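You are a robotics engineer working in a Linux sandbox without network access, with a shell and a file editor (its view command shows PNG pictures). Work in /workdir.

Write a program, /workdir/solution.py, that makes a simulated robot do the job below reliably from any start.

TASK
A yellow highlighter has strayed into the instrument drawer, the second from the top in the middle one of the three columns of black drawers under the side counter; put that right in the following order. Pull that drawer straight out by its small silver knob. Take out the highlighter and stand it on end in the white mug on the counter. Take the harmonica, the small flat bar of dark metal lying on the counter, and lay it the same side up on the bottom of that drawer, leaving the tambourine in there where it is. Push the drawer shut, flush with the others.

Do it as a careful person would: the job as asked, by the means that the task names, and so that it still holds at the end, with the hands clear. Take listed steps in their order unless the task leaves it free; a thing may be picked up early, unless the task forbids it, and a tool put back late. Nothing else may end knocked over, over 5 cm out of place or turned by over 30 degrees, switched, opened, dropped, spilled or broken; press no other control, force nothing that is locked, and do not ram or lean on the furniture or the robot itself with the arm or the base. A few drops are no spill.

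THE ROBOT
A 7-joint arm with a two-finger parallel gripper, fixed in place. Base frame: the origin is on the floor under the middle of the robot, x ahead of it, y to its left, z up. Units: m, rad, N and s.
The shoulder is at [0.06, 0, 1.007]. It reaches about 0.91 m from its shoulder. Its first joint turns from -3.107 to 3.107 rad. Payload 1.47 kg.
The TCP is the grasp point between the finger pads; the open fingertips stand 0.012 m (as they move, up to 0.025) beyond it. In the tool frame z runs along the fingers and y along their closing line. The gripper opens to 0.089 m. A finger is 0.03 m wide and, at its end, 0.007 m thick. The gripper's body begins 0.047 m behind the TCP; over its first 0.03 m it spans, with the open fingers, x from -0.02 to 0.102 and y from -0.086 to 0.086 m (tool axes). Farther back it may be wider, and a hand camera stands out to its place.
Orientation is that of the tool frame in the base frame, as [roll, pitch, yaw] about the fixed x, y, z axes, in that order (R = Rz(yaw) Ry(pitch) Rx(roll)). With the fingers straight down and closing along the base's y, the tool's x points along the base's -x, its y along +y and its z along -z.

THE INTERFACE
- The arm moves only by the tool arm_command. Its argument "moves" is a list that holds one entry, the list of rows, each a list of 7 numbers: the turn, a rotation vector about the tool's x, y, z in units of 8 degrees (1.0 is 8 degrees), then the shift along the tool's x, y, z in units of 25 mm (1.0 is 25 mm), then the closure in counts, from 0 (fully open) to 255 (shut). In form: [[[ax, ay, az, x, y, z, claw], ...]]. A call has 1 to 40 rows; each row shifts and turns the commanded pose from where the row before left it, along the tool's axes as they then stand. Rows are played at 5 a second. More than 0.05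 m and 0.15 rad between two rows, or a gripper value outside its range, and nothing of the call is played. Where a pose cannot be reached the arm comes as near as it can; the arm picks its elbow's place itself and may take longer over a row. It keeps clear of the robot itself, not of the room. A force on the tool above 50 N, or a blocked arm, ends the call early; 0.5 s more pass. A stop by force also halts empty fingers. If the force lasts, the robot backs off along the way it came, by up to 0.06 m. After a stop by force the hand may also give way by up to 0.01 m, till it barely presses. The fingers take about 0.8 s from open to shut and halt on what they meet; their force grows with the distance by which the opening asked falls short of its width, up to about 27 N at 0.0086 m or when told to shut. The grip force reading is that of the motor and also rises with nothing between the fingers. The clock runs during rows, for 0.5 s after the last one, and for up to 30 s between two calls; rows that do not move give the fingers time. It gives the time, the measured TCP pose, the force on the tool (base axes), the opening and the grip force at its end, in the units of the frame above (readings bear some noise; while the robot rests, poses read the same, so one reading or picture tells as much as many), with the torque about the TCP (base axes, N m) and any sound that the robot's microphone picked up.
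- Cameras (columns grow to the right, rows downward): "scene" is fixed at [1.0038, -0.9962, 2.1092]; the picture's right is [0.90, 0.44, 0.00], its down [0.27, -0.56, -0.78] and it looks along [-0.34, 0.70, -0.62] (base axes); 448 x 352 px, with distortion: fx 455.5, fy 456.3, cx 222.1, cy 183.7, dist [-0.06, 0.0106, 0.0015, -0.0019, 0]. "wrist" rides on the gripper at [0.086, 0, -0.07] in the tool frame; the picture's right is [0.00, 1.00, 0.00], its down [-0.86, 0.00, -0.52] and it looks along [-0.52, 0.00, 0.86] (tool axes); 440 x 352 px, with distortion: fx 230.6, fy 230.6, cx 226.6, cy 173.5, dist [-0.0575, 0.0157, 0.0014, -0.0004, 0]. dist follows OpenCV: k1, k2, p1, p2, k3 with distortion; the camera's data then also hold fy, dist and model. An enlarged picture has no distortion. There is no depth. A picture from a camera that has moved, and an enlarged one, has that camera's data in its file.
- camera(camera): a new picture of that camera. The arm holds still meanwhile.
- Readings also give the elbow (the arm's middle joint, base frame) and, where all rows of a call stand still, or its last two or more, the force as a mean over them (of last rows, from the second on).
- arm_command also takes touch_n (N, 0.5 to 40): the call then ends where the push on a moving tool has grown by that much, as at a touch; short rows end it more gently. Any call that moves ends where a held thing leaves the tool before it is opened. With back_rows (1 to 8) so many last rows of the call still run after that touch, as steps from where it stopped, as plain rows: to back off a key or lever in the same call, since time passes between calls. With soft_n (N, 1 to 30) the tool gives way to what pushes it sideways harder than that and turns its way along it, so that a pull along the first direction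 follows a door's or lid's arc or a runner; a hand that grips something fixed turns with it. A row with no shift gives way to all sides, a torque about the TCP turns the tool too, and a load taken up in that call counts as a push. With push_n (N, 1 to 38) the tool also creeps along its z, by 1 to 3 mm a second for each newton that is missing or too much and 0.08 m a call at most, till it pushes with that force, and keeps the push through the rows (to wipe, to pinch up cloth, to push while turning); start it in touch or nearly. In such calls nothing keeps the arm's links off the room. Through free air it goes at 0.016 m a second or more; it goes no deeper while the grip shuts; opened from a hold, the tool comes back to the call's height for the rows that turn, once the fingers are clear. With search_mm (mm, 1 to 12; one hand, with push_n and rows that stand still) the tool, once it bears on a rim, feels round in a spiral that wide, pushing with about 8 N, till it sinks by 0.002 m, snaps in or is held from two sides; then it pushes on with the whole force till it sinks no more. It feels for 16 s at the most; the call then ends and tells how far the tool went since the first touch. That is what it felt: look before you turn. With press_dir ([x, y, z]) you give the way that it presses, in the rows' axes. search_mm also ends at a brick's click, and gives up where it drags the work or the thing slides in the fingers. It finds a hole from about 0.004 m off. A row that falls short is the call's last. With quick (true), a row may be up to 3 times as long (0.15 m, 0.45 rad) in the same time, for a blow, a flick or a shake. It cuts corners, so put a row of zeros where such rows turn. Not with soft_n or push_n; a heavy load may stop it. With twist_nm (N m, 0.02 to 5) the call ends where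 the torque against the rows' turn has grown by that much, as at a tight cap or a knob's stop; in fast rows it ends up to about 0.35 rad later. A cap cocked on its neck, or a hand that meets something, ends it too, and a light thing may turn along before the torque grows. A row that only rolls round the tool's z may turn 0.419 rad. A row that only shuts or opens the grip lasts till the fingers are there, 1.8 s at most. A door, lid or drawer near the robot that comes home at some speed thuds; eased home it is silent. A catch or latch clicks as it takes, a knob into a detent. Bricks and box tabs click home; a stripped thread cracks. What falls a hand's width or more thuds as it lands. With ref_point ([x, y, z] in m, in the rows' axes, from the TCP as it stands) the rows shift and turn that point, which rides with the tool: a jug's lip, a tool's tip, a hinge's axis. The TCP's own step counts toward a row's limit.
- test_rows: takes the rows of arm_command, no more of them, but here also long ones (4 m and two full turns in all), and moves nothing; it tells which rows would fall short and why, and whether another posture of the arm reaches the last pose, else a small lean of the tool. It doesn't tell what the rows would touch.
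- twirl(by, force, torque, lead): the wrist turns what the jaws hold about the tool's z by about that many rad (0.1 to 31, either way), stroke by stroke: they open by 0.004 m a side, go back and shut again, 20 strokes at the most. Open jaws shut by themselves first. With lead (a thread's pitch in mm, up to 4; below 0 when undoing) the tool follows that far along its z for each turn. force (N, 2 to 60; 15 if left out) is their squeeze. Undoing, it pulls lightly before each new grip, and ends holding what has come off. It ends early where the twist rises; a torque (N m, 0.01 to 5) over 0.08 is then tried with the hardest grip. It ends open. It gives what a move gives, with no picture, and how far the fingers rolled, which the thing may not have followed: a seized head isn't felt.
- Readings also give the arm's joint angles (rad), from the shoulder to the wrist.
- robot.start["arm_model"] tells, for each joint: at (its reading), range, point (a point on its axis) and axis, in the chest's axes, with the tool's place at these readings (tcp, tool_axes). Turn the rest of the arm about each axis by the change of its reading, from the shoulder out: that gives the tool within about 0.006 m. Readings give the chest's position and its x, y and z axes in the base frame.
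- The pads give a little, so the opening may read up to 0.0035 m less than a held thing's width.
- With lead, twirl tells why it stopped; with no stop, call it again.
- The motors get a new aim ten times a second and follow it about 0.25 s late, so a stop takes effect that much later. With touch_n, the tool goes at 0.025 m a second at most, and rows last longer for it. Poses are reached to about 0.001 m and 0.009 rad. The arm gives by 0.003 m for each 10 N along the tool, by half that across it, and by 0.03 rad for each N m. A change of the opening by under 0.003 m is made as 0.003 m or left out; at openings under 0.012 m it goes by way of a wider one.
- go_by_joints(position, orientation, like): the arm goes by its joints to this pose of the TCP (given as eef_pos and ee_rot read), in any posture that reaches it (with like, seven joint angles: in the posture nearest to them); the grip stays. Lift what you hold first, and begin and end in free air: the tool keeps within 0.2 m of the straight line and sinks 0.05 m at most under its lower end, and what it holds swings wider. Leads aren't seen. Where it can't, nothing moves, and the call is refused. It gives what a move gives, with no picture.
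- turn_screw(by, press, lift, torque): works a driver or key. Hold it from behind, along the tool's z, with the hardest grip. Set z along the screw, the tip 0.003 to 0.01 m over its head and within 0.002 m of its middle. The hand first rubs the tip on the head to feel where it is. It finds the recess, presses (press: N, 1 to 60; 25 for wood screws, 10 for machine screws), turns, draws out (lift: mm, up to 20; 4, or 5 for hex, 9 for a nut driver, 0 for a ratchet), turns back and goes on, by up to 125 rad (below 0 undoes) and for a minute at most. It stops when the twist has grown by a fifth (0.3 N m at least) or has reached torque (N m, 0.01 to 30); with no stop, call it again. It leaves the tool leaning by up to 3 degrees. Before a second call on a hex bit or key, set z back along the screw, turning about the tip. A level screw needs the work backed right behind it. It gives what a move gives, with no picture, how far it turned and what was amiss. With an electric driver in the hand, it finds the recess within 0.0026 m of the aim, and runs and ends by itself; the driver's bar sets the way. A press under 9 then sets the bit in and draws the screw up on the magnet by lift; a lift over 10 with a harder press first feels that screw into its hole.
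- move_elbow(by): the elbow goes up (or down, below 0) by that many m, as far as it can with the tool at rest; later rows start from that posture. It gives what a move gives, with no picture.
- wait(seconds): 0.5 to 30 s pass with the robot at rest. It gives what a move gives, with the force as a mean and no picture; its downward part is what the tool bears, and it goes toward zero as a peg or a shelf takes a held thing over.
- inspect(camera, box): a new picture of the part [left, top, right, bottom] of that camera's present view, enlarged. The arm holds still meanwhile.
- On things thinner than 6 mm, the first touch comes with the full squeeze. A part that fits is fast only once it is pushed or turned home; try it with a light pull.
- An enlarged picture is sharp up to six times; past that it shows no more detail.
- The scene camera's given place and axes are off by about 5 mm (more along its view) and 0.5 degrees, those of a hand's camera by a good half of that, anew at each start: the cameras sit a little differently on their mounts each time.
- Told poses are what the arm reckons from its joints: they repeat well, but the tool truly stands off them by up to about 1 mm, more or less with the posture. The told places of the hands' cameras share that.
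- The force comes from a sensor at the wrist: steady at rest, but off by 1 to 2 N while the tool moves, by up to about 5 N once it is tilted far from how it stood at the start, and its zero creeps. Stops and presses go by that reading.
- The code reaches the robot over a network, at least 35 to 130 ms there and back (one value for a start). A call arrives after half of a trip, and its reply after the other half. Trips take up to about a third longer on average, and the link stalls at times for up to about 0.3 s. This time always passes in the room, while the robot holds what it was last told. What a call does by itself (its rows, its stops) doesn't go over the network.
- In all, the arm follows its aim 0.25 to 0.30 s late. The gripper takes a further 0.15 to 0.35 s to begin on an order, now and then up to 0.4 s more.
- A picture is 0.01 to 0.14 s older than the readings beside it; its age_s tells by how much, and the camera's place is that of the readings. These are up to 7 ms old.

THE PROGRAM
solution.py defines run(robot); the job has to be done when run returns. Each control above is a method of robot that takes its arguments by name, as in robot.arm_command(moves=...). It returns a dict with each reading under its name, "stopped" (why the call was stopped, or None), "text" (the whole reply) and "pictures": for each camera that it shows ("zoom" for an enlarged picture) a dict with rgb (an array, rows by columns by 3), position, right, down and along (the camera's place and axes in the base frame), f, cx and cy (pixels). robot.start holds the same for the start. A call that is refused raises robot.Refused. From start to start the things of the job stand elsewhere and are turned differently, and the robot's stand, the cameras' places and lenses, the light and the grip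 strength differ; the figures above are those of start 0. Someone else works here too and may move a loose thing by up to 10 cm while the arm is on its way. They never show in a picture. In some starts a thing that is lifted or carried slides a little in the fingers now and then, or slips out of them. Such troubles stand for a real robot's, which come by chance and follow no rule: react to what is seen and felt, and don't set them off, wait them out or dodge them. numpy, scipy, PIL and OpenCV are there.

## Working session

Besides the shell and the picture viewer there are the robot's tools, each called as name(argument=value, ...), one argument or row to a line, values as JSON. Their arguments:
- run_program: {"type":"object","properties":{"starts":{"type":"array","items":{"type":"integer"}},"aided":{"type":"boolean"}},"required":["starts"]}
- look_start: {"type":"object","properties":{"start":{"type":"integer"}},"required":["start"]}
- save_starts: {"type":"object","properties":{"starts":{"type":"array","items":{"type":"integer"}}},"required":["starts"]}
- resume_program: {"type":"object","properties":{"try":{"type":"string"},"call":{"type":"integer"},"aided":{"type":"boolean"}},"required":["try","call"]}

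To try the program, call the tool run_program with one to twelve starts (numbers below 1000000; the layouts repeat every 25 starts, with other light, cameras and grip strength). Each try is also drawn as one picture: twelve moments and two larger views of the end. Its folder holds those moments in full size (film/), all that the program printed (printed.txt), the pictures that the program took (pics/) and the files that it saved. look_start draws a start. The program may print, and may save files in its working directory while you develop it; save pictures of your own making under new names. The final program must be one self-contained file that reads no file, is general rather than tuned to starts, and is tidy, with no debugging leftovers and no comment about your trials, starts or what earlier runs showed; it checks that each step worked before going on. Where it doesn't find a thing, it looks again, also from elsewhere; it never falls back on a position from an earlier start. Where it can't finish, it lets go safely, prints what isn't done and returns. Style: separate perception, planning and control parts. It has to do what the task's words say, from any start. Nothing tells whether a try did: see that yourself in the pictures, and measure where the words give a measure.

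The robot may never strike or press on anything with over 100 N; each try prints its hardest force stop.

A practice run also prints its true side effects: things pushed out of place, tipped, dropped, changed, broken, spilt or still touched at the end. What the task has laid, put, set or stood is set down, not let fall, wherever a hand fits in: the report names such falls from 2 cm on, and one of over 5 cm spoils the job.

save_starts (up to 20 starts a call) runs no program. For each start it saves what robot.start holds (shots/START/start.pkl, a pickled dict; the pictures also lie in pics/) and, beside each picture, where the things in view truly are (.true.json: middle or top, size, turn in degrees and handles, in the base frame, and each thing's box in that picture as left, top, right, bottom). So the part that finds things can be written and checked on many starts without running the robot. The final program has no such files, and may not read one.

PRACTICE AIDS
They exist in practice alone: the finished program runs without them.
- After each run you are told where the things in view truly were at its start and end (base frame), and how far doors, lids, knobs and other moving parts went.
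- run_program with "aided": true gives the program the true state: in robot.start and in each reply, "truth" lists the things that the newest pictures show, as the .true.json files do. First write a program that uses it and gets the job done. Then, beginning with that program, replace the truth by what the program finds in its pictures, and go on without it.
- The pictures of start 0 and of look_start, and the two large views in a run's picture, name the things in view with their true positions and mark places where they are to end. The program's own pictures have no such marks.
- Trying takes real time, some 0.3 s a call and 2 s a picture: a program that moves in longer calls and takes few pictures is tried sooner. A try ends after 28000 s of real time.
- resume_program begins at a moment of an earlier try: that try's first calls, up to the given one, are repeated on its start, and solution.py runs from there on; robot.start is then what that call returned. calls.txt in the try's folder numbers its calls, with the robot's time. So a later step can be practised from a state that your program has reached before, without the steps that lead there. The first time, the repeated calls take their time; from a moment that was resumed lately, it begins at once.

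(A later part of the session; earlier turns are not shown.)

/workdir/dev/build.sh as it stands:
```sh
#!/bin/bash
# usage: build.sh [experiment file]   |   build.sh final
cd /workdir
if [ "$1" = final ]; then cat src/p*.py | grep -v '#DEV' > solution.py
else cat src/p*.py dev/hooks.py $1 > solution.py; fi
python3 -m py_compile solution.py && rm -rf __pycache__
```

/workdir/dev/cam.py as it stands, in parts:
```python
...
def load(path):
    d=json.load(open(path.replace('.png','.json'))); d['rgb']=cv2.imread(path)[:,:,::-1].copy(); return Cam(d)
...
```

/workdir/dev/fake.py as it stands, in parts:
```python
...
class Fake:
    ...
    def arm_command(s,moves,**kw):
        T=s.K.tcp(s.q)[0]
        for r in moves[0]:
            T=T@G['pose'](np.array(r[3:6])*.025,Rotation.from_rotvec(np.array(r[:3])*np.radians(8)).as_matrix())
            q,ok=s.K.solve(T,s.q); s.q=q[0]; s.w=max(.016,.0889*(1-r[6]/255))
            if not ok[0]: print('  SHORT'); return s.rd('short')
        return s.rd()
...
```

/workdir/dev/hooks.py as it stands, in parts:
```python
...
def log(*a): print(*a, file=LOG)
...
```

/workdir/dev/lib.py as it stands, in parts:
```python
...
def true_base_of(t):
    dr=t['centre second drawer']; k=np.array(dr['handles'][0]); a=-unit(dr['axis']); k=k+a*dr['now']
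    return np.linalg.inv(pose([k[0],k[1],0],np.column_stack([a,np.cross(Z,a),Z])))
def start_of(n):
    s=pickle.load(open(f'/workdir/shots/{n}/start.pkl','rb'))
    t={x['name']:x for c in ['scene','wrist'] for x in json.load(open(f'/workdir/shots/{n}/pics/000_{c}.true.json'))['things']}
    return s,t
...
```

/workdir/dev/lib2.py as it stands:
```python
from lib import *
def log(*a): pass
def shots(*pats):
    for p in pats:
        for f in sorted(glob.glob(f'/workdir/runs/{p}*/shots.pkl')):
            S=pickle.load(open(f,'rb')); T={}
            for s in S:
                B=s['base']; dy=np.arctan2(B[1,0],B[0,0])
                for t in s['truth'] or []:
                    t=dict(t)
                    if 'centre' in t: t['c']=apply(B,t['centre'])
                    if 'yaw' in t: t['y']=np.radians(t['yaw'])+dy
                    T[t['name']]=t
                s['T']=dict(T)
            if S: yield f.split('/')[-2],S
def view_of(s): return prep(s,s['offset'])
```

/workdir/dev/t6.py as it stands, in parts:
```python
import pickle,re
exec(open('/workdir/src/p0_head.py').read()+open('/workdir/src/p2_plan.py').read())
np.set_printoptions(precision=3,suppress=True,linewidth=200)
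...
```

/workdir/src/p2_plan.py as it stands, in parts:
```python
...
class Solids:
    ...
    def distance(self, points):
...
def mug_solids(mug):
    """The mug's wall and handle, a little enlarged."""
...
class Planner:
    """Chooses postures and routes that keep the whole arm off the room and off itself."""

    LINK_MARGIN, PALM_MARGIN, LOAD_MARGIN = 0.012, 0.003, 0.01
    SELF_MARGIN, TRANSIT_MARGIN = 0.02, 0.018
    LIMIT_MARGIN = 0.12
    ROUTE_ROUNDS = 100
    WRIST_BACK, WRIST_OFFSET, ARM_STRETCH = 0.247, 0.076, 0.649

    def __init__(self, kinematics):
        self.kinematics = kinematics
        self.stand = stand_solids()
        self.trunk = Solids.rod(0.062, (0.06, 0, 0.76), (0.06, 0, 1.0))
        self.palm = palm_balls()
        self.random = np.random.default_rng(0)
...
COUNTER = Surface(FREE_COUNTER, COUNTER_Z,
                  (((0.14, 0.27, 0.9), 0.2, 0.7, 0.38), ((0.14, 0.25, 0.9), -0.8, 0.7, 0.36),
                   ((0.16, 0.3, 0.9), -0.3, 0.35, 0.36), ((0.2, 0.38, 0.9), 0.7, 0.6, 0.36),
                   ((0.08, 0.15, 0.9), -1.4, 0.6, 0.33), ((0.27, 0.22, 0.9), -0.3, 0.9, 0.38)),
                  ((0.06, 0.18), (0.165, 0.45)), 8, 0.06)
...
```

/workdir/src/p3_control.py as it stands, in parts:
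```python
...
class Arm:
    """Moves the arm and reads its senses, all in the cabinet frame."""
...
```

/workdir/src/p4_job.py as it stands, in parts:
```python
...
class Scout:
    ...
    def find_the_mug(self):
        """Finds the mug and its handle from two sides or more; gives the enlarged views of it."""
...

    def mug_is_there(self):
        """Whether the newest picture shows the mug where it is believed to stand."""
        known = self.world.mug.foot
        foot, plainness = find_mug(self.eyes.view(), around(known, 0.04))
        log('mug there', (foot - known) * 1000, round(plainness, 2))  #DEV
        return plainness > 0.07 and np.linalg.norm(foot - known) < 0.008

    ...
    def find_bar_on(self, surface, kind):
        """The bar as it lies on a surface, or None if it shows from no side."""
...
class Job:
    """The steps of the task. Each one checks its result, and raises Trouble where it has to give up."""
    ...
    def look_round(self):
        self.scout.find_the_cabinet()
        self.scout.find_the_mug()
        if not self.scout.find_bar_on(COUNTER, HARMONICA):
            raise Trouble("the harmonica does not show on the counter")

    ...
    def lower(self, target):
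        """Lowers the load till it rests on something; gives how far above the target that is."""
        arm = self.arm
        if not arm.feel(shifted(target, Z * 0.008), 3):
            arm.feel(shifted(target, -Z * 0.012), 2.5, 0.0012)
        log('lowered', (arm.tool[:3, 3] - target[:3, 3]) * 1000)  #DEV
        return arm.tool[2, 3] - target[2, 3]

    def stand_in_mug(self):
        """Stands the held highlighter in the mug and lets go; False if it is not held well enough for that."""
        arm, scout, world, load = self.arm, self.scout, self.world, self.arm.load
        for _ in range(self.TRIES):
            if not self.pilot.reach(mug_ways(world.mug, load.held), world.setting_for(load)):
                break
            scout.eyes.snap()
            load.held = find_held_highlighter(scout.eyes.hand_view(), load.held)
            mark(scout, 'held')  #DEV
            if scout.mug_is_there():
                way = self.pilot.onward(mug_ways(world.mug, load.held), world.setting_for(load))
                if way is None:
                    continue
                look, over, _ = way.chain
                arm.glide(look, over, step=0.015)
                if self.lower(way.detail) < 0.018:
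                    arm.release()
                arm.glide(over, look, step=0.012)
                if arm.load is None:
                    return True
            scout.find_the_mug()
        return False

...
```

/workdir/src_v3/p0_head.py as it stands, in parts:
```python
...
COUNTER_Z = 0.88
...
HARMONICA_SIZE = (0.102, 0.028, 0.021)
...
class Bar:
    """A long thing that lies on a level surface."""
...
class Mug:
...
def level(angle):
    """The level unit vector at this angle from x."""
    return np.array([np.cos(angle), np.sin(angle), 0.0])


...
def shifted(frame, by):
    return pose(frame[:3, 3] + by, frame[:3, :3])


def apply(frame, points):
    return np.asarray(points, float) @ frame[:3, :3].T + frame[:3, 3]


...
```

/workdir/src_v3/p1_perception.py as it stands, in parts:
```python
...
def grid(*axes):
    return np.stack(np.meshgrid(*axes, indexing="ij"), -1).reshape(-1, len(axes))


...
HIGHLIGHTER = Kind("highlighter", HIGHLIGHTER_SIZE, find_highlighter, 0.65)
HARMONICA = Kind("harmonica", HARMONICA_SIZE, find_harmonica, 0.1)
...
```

```bash
cd /workdir; python3 dev/sum.py 017
```

```text
start11 cab 2,5,-0.3 mug 0.27/0.28 han 0.17 Emug 2,1 Ehigh 3,2/0,1 Eheld 1,3 Eharm 1,0/2,0/1,1/2,0/2,1 H 0.28/0.25/0.42 there 1.02/0.35/0.31/0.18/0.24 chg 2,1,0 low -2/6 HH [_0.5__1.3_-5.7]_1 T7 grasp 0.0,15,0.0/0.0,0,0.0 out 259.9/-0.1 go 16 rt 16 none 0 cpu 29 stopped in row #: the held thing left the tool; the commanded pose is 
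start12 cab 4,4,0.0 mug 0.31/0.28 han 0.28 Emug 3,2 Ehigh 2,1/1,1 Eheld 0,3 Eharm 3,2/1,0/4,1 H 0.35/0.36 there 0.99/0.14/0.12/0.19 chg 0,2,3 low -1/0 HH [-0.1_-0.3_-0.6]_0 T6 grasp 0.0,0,-0.56 out 260.2/0.1 go 14 rt 16 none 0 cpu 25
start13 cab -1,2,-0.0 mug 0.25/0.33 han 0.14 Emug 2,4 Ehigh 0,2/2,2 Eheld 0,4 Eharm 2,0/1,0/4,4 H 0.21/0.32 there 1.02/0.34/0.18/0.26 chg 2,2,2 low -1/6 HH [-0.4__0.1_-6.2]_0 T6 grasp 0.0,0,-0.39 out 259.9/0.5 go 14 rt 14 none 0 cpu 24
start14 cab -3,2,-0.2 mug 0.31/0.30 han 0.29 Emug 3,2 Ehigh 2,2/1,2 Eheld 2,2 Eharm 2,0/1,0/3,0/2,1/5,1 H 0.24/0.21/0.32 there 1.01/0.31/0.17/0.14/0.22 chg -2,0,-1 low 1/-0 HH [-0.8__0.4__0.1]_0 T7 grasp 0.0,-0,-0.39/0.0,0,-0.39 out 260.3/0.0 go 16 rt 16 none 0 cpu 27 stopped in row #: the held thing left the tool; the commanded pose is 
start25 cab -3,2,0.4 mug 0.21/0.24 han 0.25 Emug 5,1 Ehigh 3,2/2,2 Eheld 1,4 Eharm 3,1/2,1/4,1 H 0.29/0.27 there 0.98/0.27/0.13/0.22 chg 2,2,3 low -1/1 HH [-1.___2.6_-1.7]_0 T6 grasp 0.35,-0,-0.39 out 260.2/-0.3 go 14 rt 15 none 0 cpu 23
start26 cab 1,5,0.0 mug 0.25/0.28 han 0.33 Emug 1,1 Ehigh 2,2/0,1 Eheld 2,2 Eharm 2,1/3,3/2,1 H 0.32/0.38 there 1.02/0.25/0.16/0.25 chg 1,1,2 low -2/0 HH [-0.4_-1.8_-0.5]_1 T6 grasp 0.0,-0,0.39 out 260.0/-0.2 go 14 rt 16 none 0 cpu 21
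start27 cab -2,-2,0.1 mug 0.21/0.29 han 0.16 Emug 3,0 Ehigh 2,2/1,2 Eheld 1,3 Eharm 1,0/1,0/1,1 H 0.33/0.42 there 0.98/0.27/0.15/0.20 chg -0,1,2 low -2/-0 HH [0.4_0.1_0.5]_0 T6 grasp 0.0,0,-0.56 out 260.3/0.4 go 14 rt 14 none 0 cpu 23
start28 cab -4,1,0.5 mug 0.27/0.33/0.29/0.28 han 0.02/0.07/0.07 Emug 2,2 Ehigh 3,2/3,2 Eheld 2,2 Eharm 3,1/2,1/3,0 H 0.36/0.38 there 1.03/0.16/0.17/0.29 chg -2,3,0 low -2/1 HH [-1.2__0.4__0.1]_0 T6 grasp 0.0,0,-0.2 out 259.9/-0.1 go 16 rt 16 none 0 cpu 34
start29 cab -8,4,0.0 mug 0.21/0.21/0.24 han 0.06/0.18 Emug 6,3 Ehigh 3,2/1,2 Eheld 1,2 Eharm 6,0/2,0/7,1 H 0.36/0.36 there 1.01/0.31/0.16/0.21 chg 1,2,2 low -1/1 HH [_0.2__1.7_-0.9]_0 T6 grasp 0.0,25,0.56 out 260.3/1.5 go 15 rt 18 none 0 cpu 28
start30 cab -1,0,-0.1 mug 0.27/0.35 han 0.41 Emug 1,2 Ehigh 0,1/1,2 Eheld 1,2 Eharm 3,0/2,0/4,2 H 0.39/0.40 there 1.01/0.28/0.17/0.24 chg -1,1,1 low -1/1 HH [_2.__-0.1__0._]_1 T6 grasp 0.0,-0,0.0 out 259.9/-0.1 go 14 rt 14 none 0 cpu 20 ['heard: thud']
start31 cab -4,4,-0.3 mug 0.22/0.31 han 0.33 Emug 4,1 Ehigh 3,1/1,1 Eheld 1,3 Eharm 3,1/3,1/5,1 H 0.34/0.38 there 1.02/0.19/0.14/0.23 chg -0,1,2 low 1/1 HH [-1.2_-0.6_-0.3]_0 T6 grasp 0.0,-14,-0.39 out 260.4/0.1 go 14 rt 14 none 0 cpu 20
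start32 cab -2,2,0.1 mug 0.23/0.29/0.29 han 0.04/0.11 Emug 3,15 Ehigh 2,2/2,2 Eheld 2,3 Eharm 2,0/1,1/1,1 H 0.30/0.30 there 1.00/0.24/0.17/0.27 chg -1,-0,2 low -2/-0 HH [-0.8__0.2_-0.4]_0 T6 grasp 0.35,0,-0.56 out 259.9/-0.1 go 17 rt 17 none 2 cpu 59 ['heard: thud']
```

```bash
cd /workdir; for s in 11 14; do grep -n -B5 -A12 'left the tool' runs/017_start$s/log.txt | cut -c1-230; echo; done; grep -n -B4 -A5 'route None' runs/017_start32/log.txt | cut -c1-200; grep -n 'route\|^go' runs/017_start32/log.txt | cut -c1-100 | tail -18
```

```text
113-bar there (array([-0.96, -0.48,  0.  ]), 0) 0.35
114-ERR harmonica [-0.9 -1.6  0.5] 0.3
115-   t=146.7 p [0.1998 0.3757 0.9853] z [-0.01  0.   -1.  ] F [ 0.1 -0.4  0.3] w 0.0482 0.1 q [-0.08  0.88  0.39  0.71 -0.3   1.59 -1.86]  
116-   t=150.5 p [0.1993 0.3756 0.906 ] z [ 0.  0. -1.] F [ 0.2 -0.5  0. ] w 0.0482 0.0 q [-0.14  0.83  0.39  1.05 -0.3   1.31 -1.82]  
117-   t=153.3 p [0.1993 0.3757 0.9063] z [ 0.  0. -1.] F [-0.  -0.4  1.6] w 0.0281 24.1 q [-0.14  0.83  0.39  1.05 -0.29  1.31 -1.82]  
118:   t=155.5 p [0.1999 0.376  0.9857] z [ 0. -0. -1.] F [-0.2 -0.6 -0.1] w 0.0 20.0 q [-0.08  0.87  0.38  0.75 -0.29  1.57 -1.85] stopped in row 7: the held thing left the tool; the commanded pose is now the measured one 
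119-go 12 reach views_of
120- route (2, 0) cpu 18.6
121-   t=159.4 p [0.1097 0.4178 1.1286] z [ 0.34 -0.   -0.94] F [ 0.2 -0.   0.2] w 0.0 18.7 q [-0.3   0.14  0.52  1.55 -0.15  1.14 -2.14]  
122-   t=161.1 p [0.0508 0.342  1.1362] z [ 0.22 -0.23 -0.95] F [ 0.1 -0.4  0.1] w 0.0 19.2 q [-0.33  0.    0.47  1.63 -0.26  1.32 -2.16]  
123-TRUTH harmonica [0.198 0.365 0.89 ] 0
124-  shot 15 find_bar_on
125-  shot 16 find_bar_on_z
126-harmonica Bar(centre=array([0.202 , 0.368 , 0.8905]), yaw=np.float64(1.9988383258465054), size=(0.102, 0.028, 0.021)) 0.25
127-ERR harmonica [ 0.2 -0.6  0.5] 0.8
128-   t=165.9 p [0.051  0.3424 1.1362] z [ 0.22 -0.23 -0.95] F [ 0.2 -0.3 -0.1] w 0.0479 0.1 q [-0.32  0.    0.47  1.63 -0.26  1.32 -2.16]  
129-go 18 go_to_bar pick_up
130- route (2, np.float64(0.54)) cpu 22.1

113-bar there (array([-2.  , -0.48,  0.  ]), 0) 0.31
114-ERR harmonica [-0.5 -0.7  0.5] 0.5
115-   t=150.8 p [0.1972 0.2122 0.984 ] z [ 0.17 -0.35 -0.92] F [0.  0.6 0. ] w 0.0483 0.1 q [ 1.15  0.31  0.21  1.7  -0.47  0.93  1.14]  
116-   t=154.6 p [0.2087 0.1887 0.9107] z [ 0.17 -0.35 -0.92] F [ 0.1  0.4 -0.1] w 0.0483 0.1 q [ 1.14  0.44  0.17  1.72 -0.53  0.78  1.18]  
117-   t=156.1 p [0.2086 0.1889 0.9105] z [ 0.17 -0.35 -0.92] F [0.2 0.3 0. ] w 0.0282 25.7 q [ 1.14  0.44  0.17  1.71 -0.54  0.79  1.19]  
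118:   t=157.8 p [0.198  0.2112 0.9788] z [ 0.17 -0.36 -0.92] F [0.  0.5 0.2] w 0.0 18.7 q [ 1.15  0.32  0.21  1.7  -0.48  0.92  1.15] stopped in row 7: the held thing left the tool; the commanded pose is now the measured one 
119-go 42 reach views_of
120- route (2, 0) cpu 19.1
121-   t=162.5 p [0.0595 0.2741 1.0067] z [ 0.02 -0.34 -0.94] F [ 0.5  0.4 -0.3] w 0.0 19.1 q [ 1.11 -0.1   0.3   2.08 -0.35  1.1   0.32]  
122-   t=168.7 p [0.051  0.3424 1.136 ] z [ 0.22 -0.22 -0.95] F [0.1 0.2 0.2] w 0.0 19.1 q [ 1.46 -0.3   0.04  1.95 -0.21  1.25 -2.37]  
123-TRUTH harmonica [0.2   0.188 0.89 ] 0
124-  shot 15 find_bar_on
125-  shot 16 find_bar_on_z
126-harmonica Bar(centre=array([0.2001, 0.188 , 0.8905]), yaw=np.float64(2.330669049881928), size=(0.102, 0.028, 0.021)) 0.21
127-ERR harmonica [ 2.1 -1.3  0.5] -0.3
128-   t=173.8 p [0.051  0.3425 1.1359] z [ 0.22 -0.22 -0.95] F [0.  0.3 0.2] w 0.048 0.1 q [ 1.46 -0.3   0.04  1.95 -0.21  1.25 -2.37]  
129-go 23 go_to_bar pick_up
130- route (1, np.float64(1.54)) cpu 22.8

110-yellow 241
111-===== lay the harmonica in the drawer
112-   t=127.2 p [0.1722 0.3073 1.1005] z [ 0.66 -0.29 -0.7 ] F [ 0.2  1.8 -2.2] w 0.0477 0.1 q [-0.44  0.49  0.89  1.47 -1.13  0.95 -1.93]  
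113-go 12 go_to_bar pick_up
114: route None cpu 33.7
115-   t=146.4 p [0.1722 0.3073 1.1005] z [ 0.66 -0.29 -0.7 ] F [ 0.3  2.  -2.1] w 0.0376 0.0 q [-0.44  0.49  0.89  1.47 -1.13  0.95 -1.93]  
116-go 9 go_to_bar pick_up
117: route None cpu 52.7
118-   t=167.3 p [0.1722 0.3073 1.1005] z [ 0.66 -0.29 -0.7 ] F [-0.   2.1 -2.2] w 0.0595 0.0 q [-0.44  0.49  0.89  1.47 -1.13  0.95 -1.93]  
119-go 12 go_to_bar pick_up
120- route (4, np.float64(2.42)) cpu 55.1
121-   t=170.7 p [0.1376 0.234  1.1199] z [ 0.65 -0.23 -0.72] F [-0.1  2.1 -2.2] w 0.0595 0.1 q [-0.75  0.27  0.95  1.68 -0.83  0.73 -1.74]  
122-   t=172.6 p [0.1138 0.3328 1.1489] z [ 0.71 -0.12 -0.69] F [ 0.3  1.6 -2.5] w 0.0595 0.1 q [-0.75  0.18  1.06  1.72 -0.76  0.68 -1.63]  
75:go 36 go_to_bar pick_up
76: route (2, np.float64(0.75)) cpu 11.9
87:go 55 reach stand_in_mug
88: route (4, np.float64(0.17)) cpu 13.5
113:go 12 go_to_bar pick_up
114: route None cpu 33.7
116:go 9 go_to_bar pick_up
117: route None cpu 52.7
119:go 12 go_to_bar pick_up
120: route (4, np.float64(2.42)) cpu 55.1
133:go 30 reach lay_down
134: route (4, np.float64(0.51)) cpu 56.4
148:go 12 reach views_of
149: route (2, 0.45) cpu 57.0
159:go 24 reach face_the_knob
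160: route (2, np.float64(0.68)) cpu 59.0
177:go 12 reach shut_the_drawer
178: route (1, np.float64(0.5)) cpu 59.4
```

```bash
cd /workdir; python3 - <<'E'
p='src/p2_plan.py'; s=open(p).read()
s=s.replace("ROUTE_ROUNDS = 100","ROUTE_ROUNDS = 70")
open(p,'w').write(s)
p='src/p4_job.py'; s=open(p).read()
s=s.replace("if self.lower(way.detail) < 0.018:","if -0.0055 < self.lower(way.detail) < 0.018:  # it rests neither on the counter nor on the rim")
open(p,'w').write(s)
E
cat > dev/x6.py <<'E'
RNG = np.random.default_rng(int(time.time()))
ONCE = set()
def once(k):
    if k in ONCE: return False
    ONCE.add(k); log('INJECT', k); return True
def fake_move(p):
    for _ in range(200):
        q = p + level(RNG.uniform(0, 7)) * RNG.uniform(0.05, 0.1)
        if 0.03 < q[0] < 0.26 and 0.12 < q[1] < 0.42: return q
    return p
_open = Job.open_the_drawer
def open_the_drawer(self):
    _open(self); w = self.world
    w.mug = Mug(fake_move(w.mug.foot), w.mug.handle_yaw + 0.4)
    b = w.bars[HARMONICA]; w.bars[HARMONICA] = Bar(fake_move(b.centre), b.yaw + 0.4, b.size); log('INJECT moved', w.mug, w.bars[HARMONICA])
Job.open_the_drawer = open_the_drawer
_glide = Arm.glide
def glide(self, *targets, **o):
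    if self.load and self.load.kind is HIGHLIGHTER and once('slip'):
        _glide(self, shifted(self.tool, Z * 0.025), step=0.012)
        self.robot.arm_command(moves=[[[0, 0, 0, 0, 0, 0, 170]]]); self.reading = self.robot.arm_command(moves=[[[0, 0, 0, 0, 0, 0, 170], [0, 0, 0, 0, 0, -1, 170], [0, 0, 0, 0, 0, 0, 255]]])
    return _glide(self, *targets, **o)
Arm.glide = glide
E
cat > dev/x7.py <<'E'
ONCE = set()
def once(k):
    if k in ONCE: return False
    ONCE.add(k); log('INJECT', k); return True
_gtb = Job.go_to_bar
def go_to_bar(self, kind, holds, wanted=None):
    if wanted and once(kind.name): return None
    return _gtb(self, kind, holds, wanted)
Job.go_to_bar = go_to_bar
E
dev/build.sh dev/x6.py
```

```text
(no output)
```

run_program(
  starts=[33,34,36,37],
  aided=true,
)

```text
start 33: the program ran to its end; ended at 305 s after 144 calls; force stops 0; side effects: none; picture: runs/018_start33/film.png
truly, at the start (base frame, m): centre second drawer middle [0.639, 0.327, 0.547], slid to 0.0 (shut 0.0, open 0.26); mug middle [0.494, 0.388, 0.927], turned -155.0 degrees; harmonica middle [0.488, 0.584, 0.89], turned -12.0 degrees; lid middle [0.621, 0.245, 1.137], turned -45.0 degrees
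truly, at the end (base frame, m): centre second drawer middle [0.639, 0.327, 0.547], slid to -0.0 (shut 0.0, open 0.26); highlighter middle [0.515, 0.395, 0.955], turned -150.0 degrees; mug middle [0.494, 0.388, 0.927], turned -155.0 degrees; harmonica middle [0.568, 0.387, 0.514], turned 135.0 degrees; microphone channel fader middle [0.703, 0.089, 0.939], slid to -0.0 (shut 0.0, open 0.056); water jug middle [0.619, 0.246, 1.01], turned -45.0 degrees; guitar channel fader middle [0.726, 0.068, 0.939], slid to -0.0 (shut 0.0, open 0.056); keys channel fader middle [0.749, 0.047, 0.939], slid to -0.0 (shut 0.0, open 0.056); computer channel fader middle [0.772, 0.026, 0.939], slid to -0.0 (shut 0.0, open 0.056); microphone pan knob middle [0.766, 0.158, 0.951], turned to 135.0 degrees (shut 0.0, open 270.0); aux channel fader middle [0.794, 0.005, 0.939], slid to -0.0 (shut 0.0, open 0.056); lid middle [0.621, 0.245, 1.137], turned -45.0 degrees; guitar pan knob middle [0.789, 0.137, 0.951], turned to 135.0 degrees (shut 0.0, open 270.0); microphone cable middle [0.755, 0.197, 1.023]; microphone send knob middle [0.787, 0.18, 0.957], turned to 135.0 degrees (shut 0.0, open 270.0); keys pan knob middle [0.812, 0.116, 0.951], turned to 135.0 degrees (shut 0.0, open 270.0)
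truly, parts that move: centre second drawer slides from 0 (shut) to 260 (open) mm: 0 at the start, 0 to 260 on the way, -0 at the end; microphone channel fader slides from 0 (shut) to 56 (open) mm: -0 at the start, -0 to -0 on the way, -0 at the end; guitar channel fader slides from 0 (shut) to 56 (open) mm: -0 at the start, -0 to -0 on the way, -0 at the end; keys channel fader slides from 0 (shut) to 56 (open) mm: -0 at the start, -0 to -0 on the way, -0 at the end; computer channel fader slides from 0 (shut) to 56 (open) mm: -0 at the start, -0 to -0 on the way, -0 at the end; microphone pan knob turns from 0 (shut) to 270 (open) degrees: 135 at the start, 135 to 135 on the way, 135 at the end; guitar pan knob turns from 0 (shut) to 270 (open) degrees: 135 at the start, 135 to 135 on the way, 135 at the end; aux channel fader slides from 0 (shut) to 56 (open) mm: -0 at the start, -0 to -0 on the way, -0 at the end
Trying again: the highlighter slipped from the fingers.
Trying again: the harmonica slipped from the fingers.
Done: the highlighter stands in the mug, and the harmonica lies in the shut drawer.

start 34: the program ran to its end; ended at 285 s after 124 calls; force stops 0; side effects: none; picture: runs/018_start34/film.png
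truly, at the start (base frame, m): centre second drawer middle [0.71, 0.327, 0.547], slid to 0.0 (shut 0.0, open 0.26); mug middle [0.458, 0.419, 0.927], turned -120.0 degrees; harmonica middle [0.608, 0.474, 0.89], turned 38.0 degrees
truly, at the end (base frame, m): centre second drawer middle [0.71, 0.327, 0.547], slid to 0.0 (shut 0.0, open 0.26); highlighter middle [0.468, 0.434, 0.955], turned 35.0 degrees; mug middle [0.458, 0.419, 0.927], turned -120.0 degrees; harmonica middle [0.644, 0.385, 0.514], turned 45.0 degrees; water jug middle [0.69, 0.246, 1.01], turned -45.0 degrees; microphone channel fader middle [0.774, 0.089, 0.939], slid to -0.0 (shut 0.0, open 0.056); guitar channel fader middle [0.797, 0.068, 0.939], slid to -0.0 (shut 0.0, open 0.056); keys channel fader middle [0.819, 0.047, 0.939], slid to -0.0 (shut 0.0, open 0.056); lid middle [0.692, 0.245, 1.137], turned -45.0 degrees; computer channel fader middle [0.842, 0.026, 0.939], slid to -0.0 (shut 0.0, open 0.056); microphone pan knob middle [0.837, 0.158, 0.951], turned to 135.0 degrees (shut 0.0, open 270.0); centre first drawer middle [0.711, 0.328, 0.725], slid to 0.0 (shut 0.0, open 0.26); microphone cable middle [0.825, 0.197, 1.023]
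truly, parts that move: centre second drawer slides from 0 (shut) to 260 (open) mm: 0 at the start, 0 to 260 on the way, 0 at the end; microphone channel fader slides from 0 (shut) to 56 (open) mm: -0 at the start, -0 to -0 on the way, -0 at the end; guitar channel fader slides from 0 (shut) to 56 (open) mm: -0 at the start, -0 to -0 on the way, -0 at the end; keys channel fader slides from 0 (shut) to 56 (open) mm: -0 at the start, -0 to -0 on the way, -0 at the end; computer channel fader slides from 0 (shut) to 56 (open) mm: -0 at the start, -0 to -0 on the way, -0 at the end; centre first drawer slides from 0 (shut) to 260 (open) mm: 0 at the start, 0 to 0 on the way, 0 at the end; microphone pan knob turns from 0 (shut) to 270 (open) degrees: 135 at the start, 135 to 135 on the way, 135 at the end; desk lamp button slides from 0 (shut) to 2 (open) mm: -0 at the start, -0 to -0 on the way, -0 at the end
Trying again: the highlighter slipped from the fingers.
Done: the highlighter stands in the mug, and the harmonica lies in the shut drawer.

start 36: the program ran to its end; ended at 275 s after 128 calls; force stops 0; side effects: none; picture: runs/018_start36/film.png
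truly, at the start (base frame, m): centre second drawer middle [0.683, -0.321, 0.547], slid to 0.0 (shut 0.0, open 0.26); mug middle [0.602, 0.053, 0.927], turned -176.0 degrees; harmonica middle [0.726, 0.066, 0.89], turned 116.0 degrees; lid middle [0.612, -0.366, 1.137], turned -90.0 degrees
truly, at the end (base frame, m): centre second drawer middle [0.683, -0.321, 0.547], slid to 0.0 (shut 0.0, open 0.26); highlighter middle [0.621, 0.053, 0.955], turned 19.0 degrees; mug middle [0.602, 0.053, 0.927], turned -176.0 degrees; harmonica middle [0.689, -0.251, 0.514], turned 0.0 degrees; water jug middle [0.612, -0.364, 1.01], turned -90.0 degrees; microphone channel fader middle [0.56, -0.534, 0.939], slid to -0.0 (shut 0.0, open 0.056); guitar channel fader middle [0.561, -0.565, 0.939], slid to -0.0 (shut 0.0, open 0.056); keys channel fader middle [0.562, -0.596, 0.939], slid to -0.0 (shut 0.0, open 0.056); lid middle [0.612, -0.366, 1.137], turned -90.0 degrees; computer channel fader middle [0.564, -0.627, 0.939], slid to -0.0 (shut 0.0, open 0.056); microphone pan knob middle [0.653, -0.53, 0.951], turned to 135.0 degrees (shut 0.0, open 270.0); centre first drawer middle [0.684, -0.321, 0.725], slid to 0.0 (shut 0.0, open 0.26); microphone cable middle [0.673, -0.495, 1.023]; guitar pan knob middle [0.654, -0.561, 0.951], turned to 135.0 degrees (shut 0.0, open 270.0); aux channel fader middle [0.565, -0.658, 0.939], slid to -0.0 (shut 0.0, open 0.056)
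truly, parts that move: centre second drawer slides from 0 (shut) to 260 (open) mm: 0 at the start, 0 to 260 on the way, 0 at the end; microphone channel fader slides from 0 (shut) to 56 (open) mm: -0 at the start, -0 to -0 on the way, -0 at the end; guitar channel fader slides from 0 (shut) to 56 (open) mm: -0 at the start, -0 to -0 on the way, -0 at the end; keys channel fader slides from 0 (shut) to 56 (open) mm: -0 at the start, -0 to -0 on the way, -0 at the end; computer channel fader slides from 0 (shut) to 56 (open) mm: -0 at the start, -0 to -0 on the way, -0 at the end; microphone pan knob turns from 0 (shut) to 270 (open) degrees: 135 at the start, 135 to 135 on the way, 135 at the end; centre first drawer slides from 0 (shut) to 260 (open) mm: 0 at the start, 0 to 0 on the way, 0 at the end; aux channel fader slides from 0 (shut) to 56 (open) mm: -0 at the start, -0 to -0 on the way, -0 at the end
Trying again: the highlighter slipped from the fingers.
Done: the highlighter stands in the mug, and the harmonica lies in the shut drawer.

start 37: the program ran to its end; ended at 315 s after 130 calls; force stops 0; side effects: none; picture: runs/018_start37/film.png
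truly, at the start (base frame, m): centre second drawer middle [0.71, 0.327, 0.547], slid to 0.0 (shut 0.0, open 0.26); mug middle [0.472, 0.656, 0.927], turned 155.0 degrees; harmonica middle [0.57, 0.375, 0.89], turned 124.0 degrees; lid middle [0.691, 0.245, 1.137], turned -45.0 degrees
truly, at the end (base frame, m): centre second drawer middle [0.71, 0.327, 0.547], slid to -0.0 (shut 0.0, open 0.26); highlighter middle [0.489, 0.65, 0.955], turned 71.0 degrees; mug middle [0.472, 0.656, 0.927], turned 155.0 degrees; harmonica middle [0.638, 0.38, 0.514], turned -45.0 degrees; water jug middle [0.69, 0.246, 1.01], turned -45.0 degrees; microphone channel fader middle [0.774, 0.089, 0.939], slid to -0.0 (shut 0.0, open 0.056); guitar channel fader middle [0.797, 0.068, 0.939], slid to -0.0 (shut 0.0, open 0.056); keys channel fader middle [0.819, 0.047, 0.939], slid to -0.0 (shut 0.0, open 0.056); lid middle [0.691, 0.245, 1.137], turned -45.0 degrees; computer channel fader middle [0.842, 0.026, 0.939], slid to -0.0 (shut 0.0, open 0.056); centre first drawer middle [0.71, 0.328, 0.725], slid to 0.0 (shut 0.0, open 0.26)
truly, parts that move: centre second drawer slides from 0 (shut) to 260 (open) mm: 0 at the start, 0 to 260 on the way, -0 at the end; microphone channel fader slides from 0 (shut) to 56 (open) mm: -0 at the start, -0 to -0 on the way, -0 at the end; guitar channel fader slides from 0 (shut) to 56 (open) mm: -0 at the start, -0 to -0 on the way, -0 at the end; keys channel fader slides from 0 (shut) to 56 (open) mm: -0 at the start, -0 to -0 on the way, -0 at the end; computer channel fader slides from 0 (shut) to 56 (open) mm: -0 at the start, -0 to -0 on the way, -0 at the end; aux channel fader slides from 0 (shut) to 56 (open) mm: -0 at the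 start, -0 to -0 on the way, -0 at the end; keys send knob turns from 0 (shut) to 270 (open) degrees: 135 at the start, 135 to 135 on the way, 135 at the end; computer pan knob turns from 0 (shut) to 270 (open) degrees: 135 at the start, 135 to 135 on the way, 135 at the end
Trying again: the highlighter slipped from the fingers.
Done: the highlighter stands in the mug, and the harmonica lies in the shut drawer.
```

```bash
cd /workdir; python3 dev/sum.py 018; dev/build.sh dev/x7.py
```

```text
start33 cab -4,-1,-0.0 mug 0.32/0.27/0.25/0.24/-0.03/0.11/0.26 han 0.09/0.11/0.10 Emug 1,1/2,1 Ehigh 2,2/4,1/2,1/2,1 Eheld 3,2/2,3 Eharm 1,0/1,0/1,1/1,2/2,1/3,1 H 0.39/0.29/0.25/0.31 there 0.97/0.98/0.02/0.21/0.21/0.18/0.15/0.20 chg 2,-1,2/2,-0,-4 low -2/7 HH  T17 grasp 0.0,41,0.05/0.0,-0,-0.39/0.0,0,-0.39/0.35,0,-0.39 out 260.0/-0.3 go 26 rt 26 none 0 cpu 34 stopped in row #: the held thing left the tool; the commanded pose is 
start34 cab 1,1,-0.3 mug 0.33/0.30/0.24/0.31 han 0.31/0.11 Emug 2,0/1,0 Ehigh 1,1/2,1/1,2/1,2 Eheld 1,3/1,3 Eharm 2,0/2,0/2,0/2,2 H 0.25/0.20/0.42 there 1.02/1.02/-0.08/0.27/-0.01/0.13/0.20 chg 1,1,2/-0,0,-0 low -1/0 HH  T13 grasp 0.0,45,0.1/0.0,0,-0.56/0.35,-28,0.39 out 259.9/-0.1 go 21 rt 21 none 0 cpu 31
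start36 cab -2,5,0.0 mug 0.22/0.26/0.20/0.18/0.13 han 0.20/0.01/0.20 Emug 1,1/1,1 Ehigh 2,2/1,2/2,2/0,2 Eheld 1,2/1,2 Eharm 1,1/3,0/1,1/2,1 H 0.27/0.03/0.17/0.42 there 1.02/1.01/0.08/0.31/-0.01/0.16/0.23 chg -0,1,2/-0,0,-2 low -0/7 HH  T15 grasp 0.0,45,0.05/0.35,16,-0.84/0.0,15,0.0 out 260.1/-0.4 go 23 rt 23 none 0 cpu 33
start37 cab 1,1,-0.1 mug 0.18/0.25/0.29/0.31 han 0.42/0.28 Emug 1,2/2,2 Ehigh 2,2/1,1/3,1/2,1 Eheld 2,3/0,5 Eharm 1,1/1,1/2,0/3,2 H 0.37/0.10/0.33/0.37 there 1.00/1.01/0.25/0.14/-0.02/0.17/0.22 chg 3,2,3/-0,1,-0 low -2/-0 HH  T12 grasp 0.0,45,0.05/0.0,0,-0.39/0.0,0,-0.56 out 260.3/-0.1 go 22 rt 24 none 0 cpu 34
```

run_program(
  starts=[35,38,39],
  aided=true,
)

```text
start 35: the program ran to its end; ended at 263 s after 117 calls; force stops 0; side effects: none; picture: runs/019_start35/film.png
truly, at the start (base frame, m): centre second drawer middle [0.674, 0.363, 0.547], slid to 0.0 (shut 0.0, open 0.26); mug middle [0.526, 0.538, 0.927], turned -58.0 degrees; harmonica middle [0.374, 0.602, 0.89], turned -45.0 degrees; lid middle [0.656, 0.28, 1.137], turned -45.0 degrees
truly, at the end (base frame, m): centre second drawer middle [0.674, 0.363, 0.547], slid to 0.0 (shut 0.0, open 0.26); highlighter middle [0.518, 0.553, 0.955], turned 58.0 degrees; mug middle [0.526, 0.538, 0.927], turned -58.0 degrees; harmonica middle [0.603, 0.416, 0.514], turned -135.0 degrees; water jug middle [0.655, 0.282, 1.01], turned -45.0 degrees; microphone channel fader middle [0.738, 0.124, 0.939], slid to -0.0 (shut 0.0, open 0.056); guitar channel fader middle [0.761, 0.103, 0.939], slid to -0.0 (shut 0.0, open 0.056); lid middle [0.656, 0.28, 1.137], turned -45.0 degrees; keys channel fader middle [0.784, 0.083, 0.939], slid to -0.0 (shut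 0.0, open 0.056); centre first drawer middle [0.675, 0.363, 0.725], slid to 0.0 (shut 0.0, open 0.26); computer channel fader middle [0.807, 0.062, 0.939], slid to -0.0 (shut 0.0, open 0.056); microphone cable middle [0.79, 0.232, 1.023]; guitar pan knob middle [0.824, 0.172, 0.951], turned to 135.0 degrees (shut 0.0, open 270.0); microphone send knob middle [0.822, 0.216, 0.957], turned to 135.0 degrees (shut 0.0, open 270.0); aux channel fader middle [0.83, 0.041, 0.939], slid to -0.0 (shut 0.0, open 0.056); pick jar middle [0.801, 0.314, 0.905], turned -45.0 degrees
truly, parts that move: centre second drawer slides from 0 (shut) to 260 (open) mm: 0 at the start, 0 to 260 on the way, 0 at the end; microphone channel fader slides from 0 (shut) to 56 (open) mm: -0 at the start, -0 to -0 on the way, -0 at the end; guitar channel fader slides from 0 (shut) to 56 (open) mm: -0 at the start, -0 to -0 on the way, -0 at the end; keys channel fader slides from 0 (shut) to 56 (open) mm: -0 at the start, -0 to -0 on the way, -0 at the end; centre first drawer slides from 0 (shut) to 260 (open) mm: 0 at the start, 0 to 0 on the way, 0 at the end; computer channel fader slides from 0 (shut) to 56 (open) mm: -0 at the start, -0 to -0 on the way, -0 at the end; microphone send knob turns from 0 (shut) to 270 (open) degrees: 135 at the start, 135 to 135 on the way, 135 at the end; aux channel fader slides from 0 (shut) to 56 (open) mm: -0 at the start, -0 to -0 on the way, -0 at the end
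Done: the highlighter stands in the mug, and the harmonica lies in the shut drawer.

start 38: the program ran to its end; ended at 295 s after 122 calls; force stops 0; side effects: none; picture: runs/019_start38/film.png
truly, at the start (base frame, m): centre second drawer middle [0.674, 0.292, 0.547], slid to 0.0 (shut 0.0, open 0.26); mug middle [0.417, 0.466, 0.927], turned 58.0 degrees; harmonica middle [0.566, 0.504, 0.89], turned -169.0 degrees; lid middle [0.656, 0.21, 1.137], turned -45.0 degrees; water jug middle [0.655, 0.211, 1.01], turned -45.0 degrees
truly, at the end (base frame, m): centre second drawer middle [0.674, 0.292, 0.547], slid to -0.0 (shut 0.0, open 0.26); highlighter middle [0.409, 0.451, 0.955], turned 24.0 degrees; mug middle [0.417, 0.466, 0.927], turned 58.0 degrees; harmonica middle [0.602, 0.349, 0.514], turned 45.0 degrees; water jug middle [0.655, 0.211, 1.01], turned -45.0 degrees; microphone channel fader middle [0.738, 0.054, 0.939], slid to -0.0 (shut 0.0, open 0.056); guitar channel fader middle [0.761, 0.033, 0.939], slid to -0.0 (shut 0.0, open 0.056); lid middle [0.656, 0.21, 1.137], turned -45.0 degrees; keys channel fader middle [0.784, 0.012, 0.939], slid to -0.0 (shut 0.0, open 0.056); centre first drawer middle [0.675, 0.292, 0.725], slid to 0.0 (shut 0.0, open 0.26); microphone pan knob middle [0.801, 0.122, 0.951], turned to 135.0 degrees (shut 0.0, open 270.0); computer channel fader middle [0.807, -0.009, 0.939], slid to -0.0 (shut 0.0, open 0.056); microphone cable middle [0.79, 0.162, 1.023]; guitar pan knob middle [0.824, 0.102, 0.951], turned to 135.0 degrees (shut 0.0, open 270.0); microphone send knob middle [0.822, 0.145, 0.957], turned to 135.0 degrees (shut 0.0, open 270.0); pick jar middle [0.801, 0.243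, 0.905], turned -45.0 degrees
truly, parts that move: centre second drawer slides from 0 (shut) to 260 (open) mm: 0 at the start, 0 to 260 on the way, -0 at the end; microphone channel fader slides from 0 (shut) to 56 (open) mm: -0 at the start, -0 to -0 on the way, -0 at the end; centre first drawer slides from 0 (shut) to 260 (open) mm: 0 at the start, 0 to 0 on the way, 0 at the end; guitar channel fader slides from 0 (shut) to 56 (open) mm: -0 at the start, -0 to -0 on the way, -0 at the end; keys channel fader slides from 0 (shut) to 56 (open) mm: -0 at the start, -0 to -0 on the way, -0 at the end; computer channel fader slides from 0 (shut) to 56 (open) mm: -0 at the start, -0 to -0 on the way, -0 at the end; aux channel fader slides from 0 (shut) to 56 (open) mm: -0 at the start, -0 to -0 on the way, -0 at the end; microphone pan knob turns from 0 (shut) to 270 (open) degrees: 135 at the start, 135 to 135 on the way, 135 at the end
Done: the highlighter stands in the mug, and the harmonica lies in the shut drawer.

start 39: the program ran to its end; ended at 282 s after 122 calls; force stops 0; side effects: none; picture: runs/019_start39/film.png
truly, at the start (base frame, m): centre second drawer middle [0.471, 0.533, 0.547], slid to 0.0 (shut 0.0, open 0.26); mug middle [0.095, 0.579, 0.927], turned -179.0 degrees; harmonica middle [0.291, 0.601, 0.89], turned -155.0 degrees; lid middle [0.516, 0.462, 1.137], turned 0.0 degrees; water jug middle [0.514, 0.462, 1.01], turned 0.0 degrees
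truly, at the end (base frame, m): centre second drawer middle [0.471, 0.533, 0.547], slid to -0.0 (shut 0.0, open 0.26); highlighter middle [0.102, 0.563, 0.954], turned 81.0 degrees; mug middle [0.096, 0.578, 0.927], turned 180.0 degrees; harmonica middle [0.382, 0.566, 0.514], turned -90.0 degrees; water jug middle [0.514, 0.462, 1.01], turned 0.0 degrees; microphone channel fader middle [0.684, 0.41, 0.939], slid to -0.0 (shut 0.0, open 0.056); guitar channel fader middle [0.715, 0.411, 0.939], slid to -0.0 (shut 0.0, open 0.056); keys channel fader middle [0.746, 0.413, 0.939], slid to -0.0 (shut 0.0, open 0.056); lid middle [0.516, 0.462, 1.137], turned 0.0 degrees; computer channel fader middle [0.777, 0.414, 0.939], slid to -0.0 (shut 0.0, open 0.056); centre first drawer middle [0.471, 0.534, 0.725], slid to 0.0 (shut 0.0, open 0.26); microphone cable middle [0.645, 0.523, 1.023]
truly, parts that move: centre second drawer slides from 0 (shut) to 260 (open) mm: 0 at the start, 0 to 260 on the way, -0 at the end; microphone channel fader slides from 0 (shut) to 56 (open) mm: -0 at the start, -0 to -0 on the way, -0 at the end; guitar channel fader slides from 0 (shut) to 56 (open) mm: -0 at the start, -0 to -0 on the way, -0 at the end; keys channel fader slides from 0 (shut) to 56 (open) mm: -0 at the start, -0 to -0 on the way, -0 at the end; computer channel fader slides from 0 (shut) to 56 (open) mm: -0 at the start, -0 to -0 on the way, -0 at the end; centre first drawer slides from 0 (shut) to 260 (open) mm: 0 at the start, 0 to 0 on the way, 0 at the end; desk lamp button slides from 0 (shut) to 2 (open) mm: -0 at the start, -0 to -0 on the way, -0 at the end; corner first drawer slides from 0 (shut) to 260 (open) mm: 0 at the start, 0 to 0 on the way, 0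 at the end
Done: the highlighter stands in the mug, and the harmonica lies in the shut drawer.
```

```bash
cd /workdir; python3 dev/sum.py 019
```

```text
start35 cab 0,2,-0.1 mug 0.33/0.33 han 0.36 Emug 2,1 Ehigh 1,2/1,1/2,1 Eheld 1,4 Eharm 2,2/1,1/1,1/1,0 H 0.37/0.47 there 1.03/0.97/0.31/0.35/0.21/0.24 chg -2,4,3 low -0/-1/-1/0 HH  T8 grasp 0.0,45,0.15/0.0,0,0.0/0.0,0,0.0 out 259.8/-0.2 go 18 rt 18 none 0 cpu 23 ['heard: thud']
start38 cab -1,-1,0.1 mug 0.33/0.35 han 0.16 Emug 1,1 Ehigh 2,2/1,2/1,2 Eheld 1,2 Eharm 1,2/1,0/1,0/3,0 H 0.23/0.40 there 0.99/0.98/0.37/0.41/0.19/0.25 chg -1,-1,1 low -0/-1/1/0 HH  T8 grasp 0.0,41,0.05/0.0,-0,-0.39/0.0,0,0.0 out 259.8/-0.1 go 18 rt 18 none 0 cpu 32
start39 cab 1,1,-0.0 mug 0.32/0.32 han 0.34 Emug 2,1 Ehigh 1,2/2,2/1,2 Eheld 3,4 Eharm 2,1/1,0/1,0/1,2 H 0.20/0.33 there 0.98/0.96/0.33/0.34/0.14/0.18 chg 2,1,3 low -1/-3/1/-1 HH  T8 grasp 0.0,41,0.05/0.0,0,-0.39/0.0,-0,-0.39 out 260.0/0.0 go 18 rt 18 none 0 cpu 31
```

```bash
cd /workdir; python3 - <<'E'
p='src/p4_job.py'; s=open(p).read()
s=s.replace('''    def mug_is_there(self):''','''    def survey_the_counter(self):
        """Finds the mug anew, and the harmonica unless it is in the hand."""
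        self.find_the_mug()
        if not (self.arm.load and self.arm.load.kind is HARMONICA):
            self.find_bar_on(COUNTER, HARMONICA)

    def mug_is_there(self):''')
s=s.replace('''        self.scout.find_the_mug()
        if not self.scout.find_bar_on(COUNTER, HARMONICA):
            raise''','''        self.scout.survey_the_counter()
        if HARMONICA not in self.world.bars:
            raise''')
s=s.replace('''                    return True
            scout.find_the_mug()''','''                    return True
            scout.survey_the_counter()''')
s=s.replace('''            else:
                self.scout.find_the_mug()''','''            else:
                self.scout.survey_the_counter()''')
open(p,'w').write(s)
E
cat > dev/t28.py <<'E'
from lib2 import *
np.set_printoptions(precision=3)
for n in range(15):
    s,t=start_of(n); B=true_base_of(t); dy=np.arctan2(B[1,0],B[0,0])
    m=t['mug']; y=np.radians(m['yaw'])+dy; c=apply(B,m['centre'])-0.019*level(y); h=t['harmonica']; hc=apply(B,h['centre'])
    bar=Bar(hc,np.radians(h['yaw'])+dy,HARMONICA_SIZE); mug=Mug(np.array([*c[:2],COUNTER_Z]),y)
    pts=apply(bar.frame,grid(np.linspace(-.051,.051,11),(-.014,.014),[0.01]))
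    print(n,B[:2,3],round(np.degrees(dy)),'mug',c[:2],round(np.degrees(y)),'har',hc[:2],round(np.degrees(bar.yaw)),'d',round(np.linalg.norm((c-hc)[:2]),3),'gap',mug_solids(mug).distance(pts).min().round(3))
E
cd dev; python3 t28.py
```

```text
0 [-0.636  0.271] -45 mug [0.074 0.379] 119 har [0.103 0.18 ] 90 d 0.2 gap 0.106
1 [-0.586  0.32 ] -45 mug [0.192 0.295] 112 har [0.03  0.147] 8 d 0.22 gap 0.129
2 [-0.586  0.221] -45 mug [0.123 0.365] -213 har [0.16 0.17] -28 d 0.199 gap 0.117
3 [-0.586  0.271] -45 mug [0.219 0.234] -1 har [0.153 0.33 ] -40 d 0.116 gap 0.022
4 [-0.536  0.272] -45 mug [0.129 0.37 ] -142 har [0.118 0.176] -148 d 0.194 gap 0.115
5 [-0.586  0.271] -45 mug [0.174 0.164] 113 har [0.022 0.284] 131 d 0.193 gap 0.068
6 [-0.586  0.271] -45 mug [0.171 0.173] 133 har [0.237 0.354] -30 d 0.193 gap 0.134
7 [-0.586  0.221] 0 mug [0.236 0.278] -24 har [0.249 0.147] -170 d 0.131 gap 0.065
8 [-0.536  0.221] -45 mug [0.106 0.14 ] -200 har [0.222 0.288] -57 d 0.188 gap 0.122
9 [-0.586  0.271] -45 mug [0.052 0.248] -165 har [0.179 0.176] -7 d 0.146 gap 0.051
10 [-0.585  0.221] -45 mug [0.171 0.248] -103 har [0.105 0.382] -90 d 0.15 gap 0.056
11 [-0.536  0.321] 0 mug [0.085 0.375] -176 har [0.19  0.387] 116 d 0.106 gap 0.044
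12 [-0.586  0.271] -45 mug [0.218 0.383] 110 har [0.082 0.133] 79 d 0.285 gap 0.19
13 [-0.536  0.272] -45 mug [0.07  0.302] 13 har [0.221 0.228] -214 d 0.168 gap 0.053
14 [-0.386  0.471] -90 mug [0.193 0.357] -269 har [0.215 0.18 ] -245 d 0.178 gap 0.084
```

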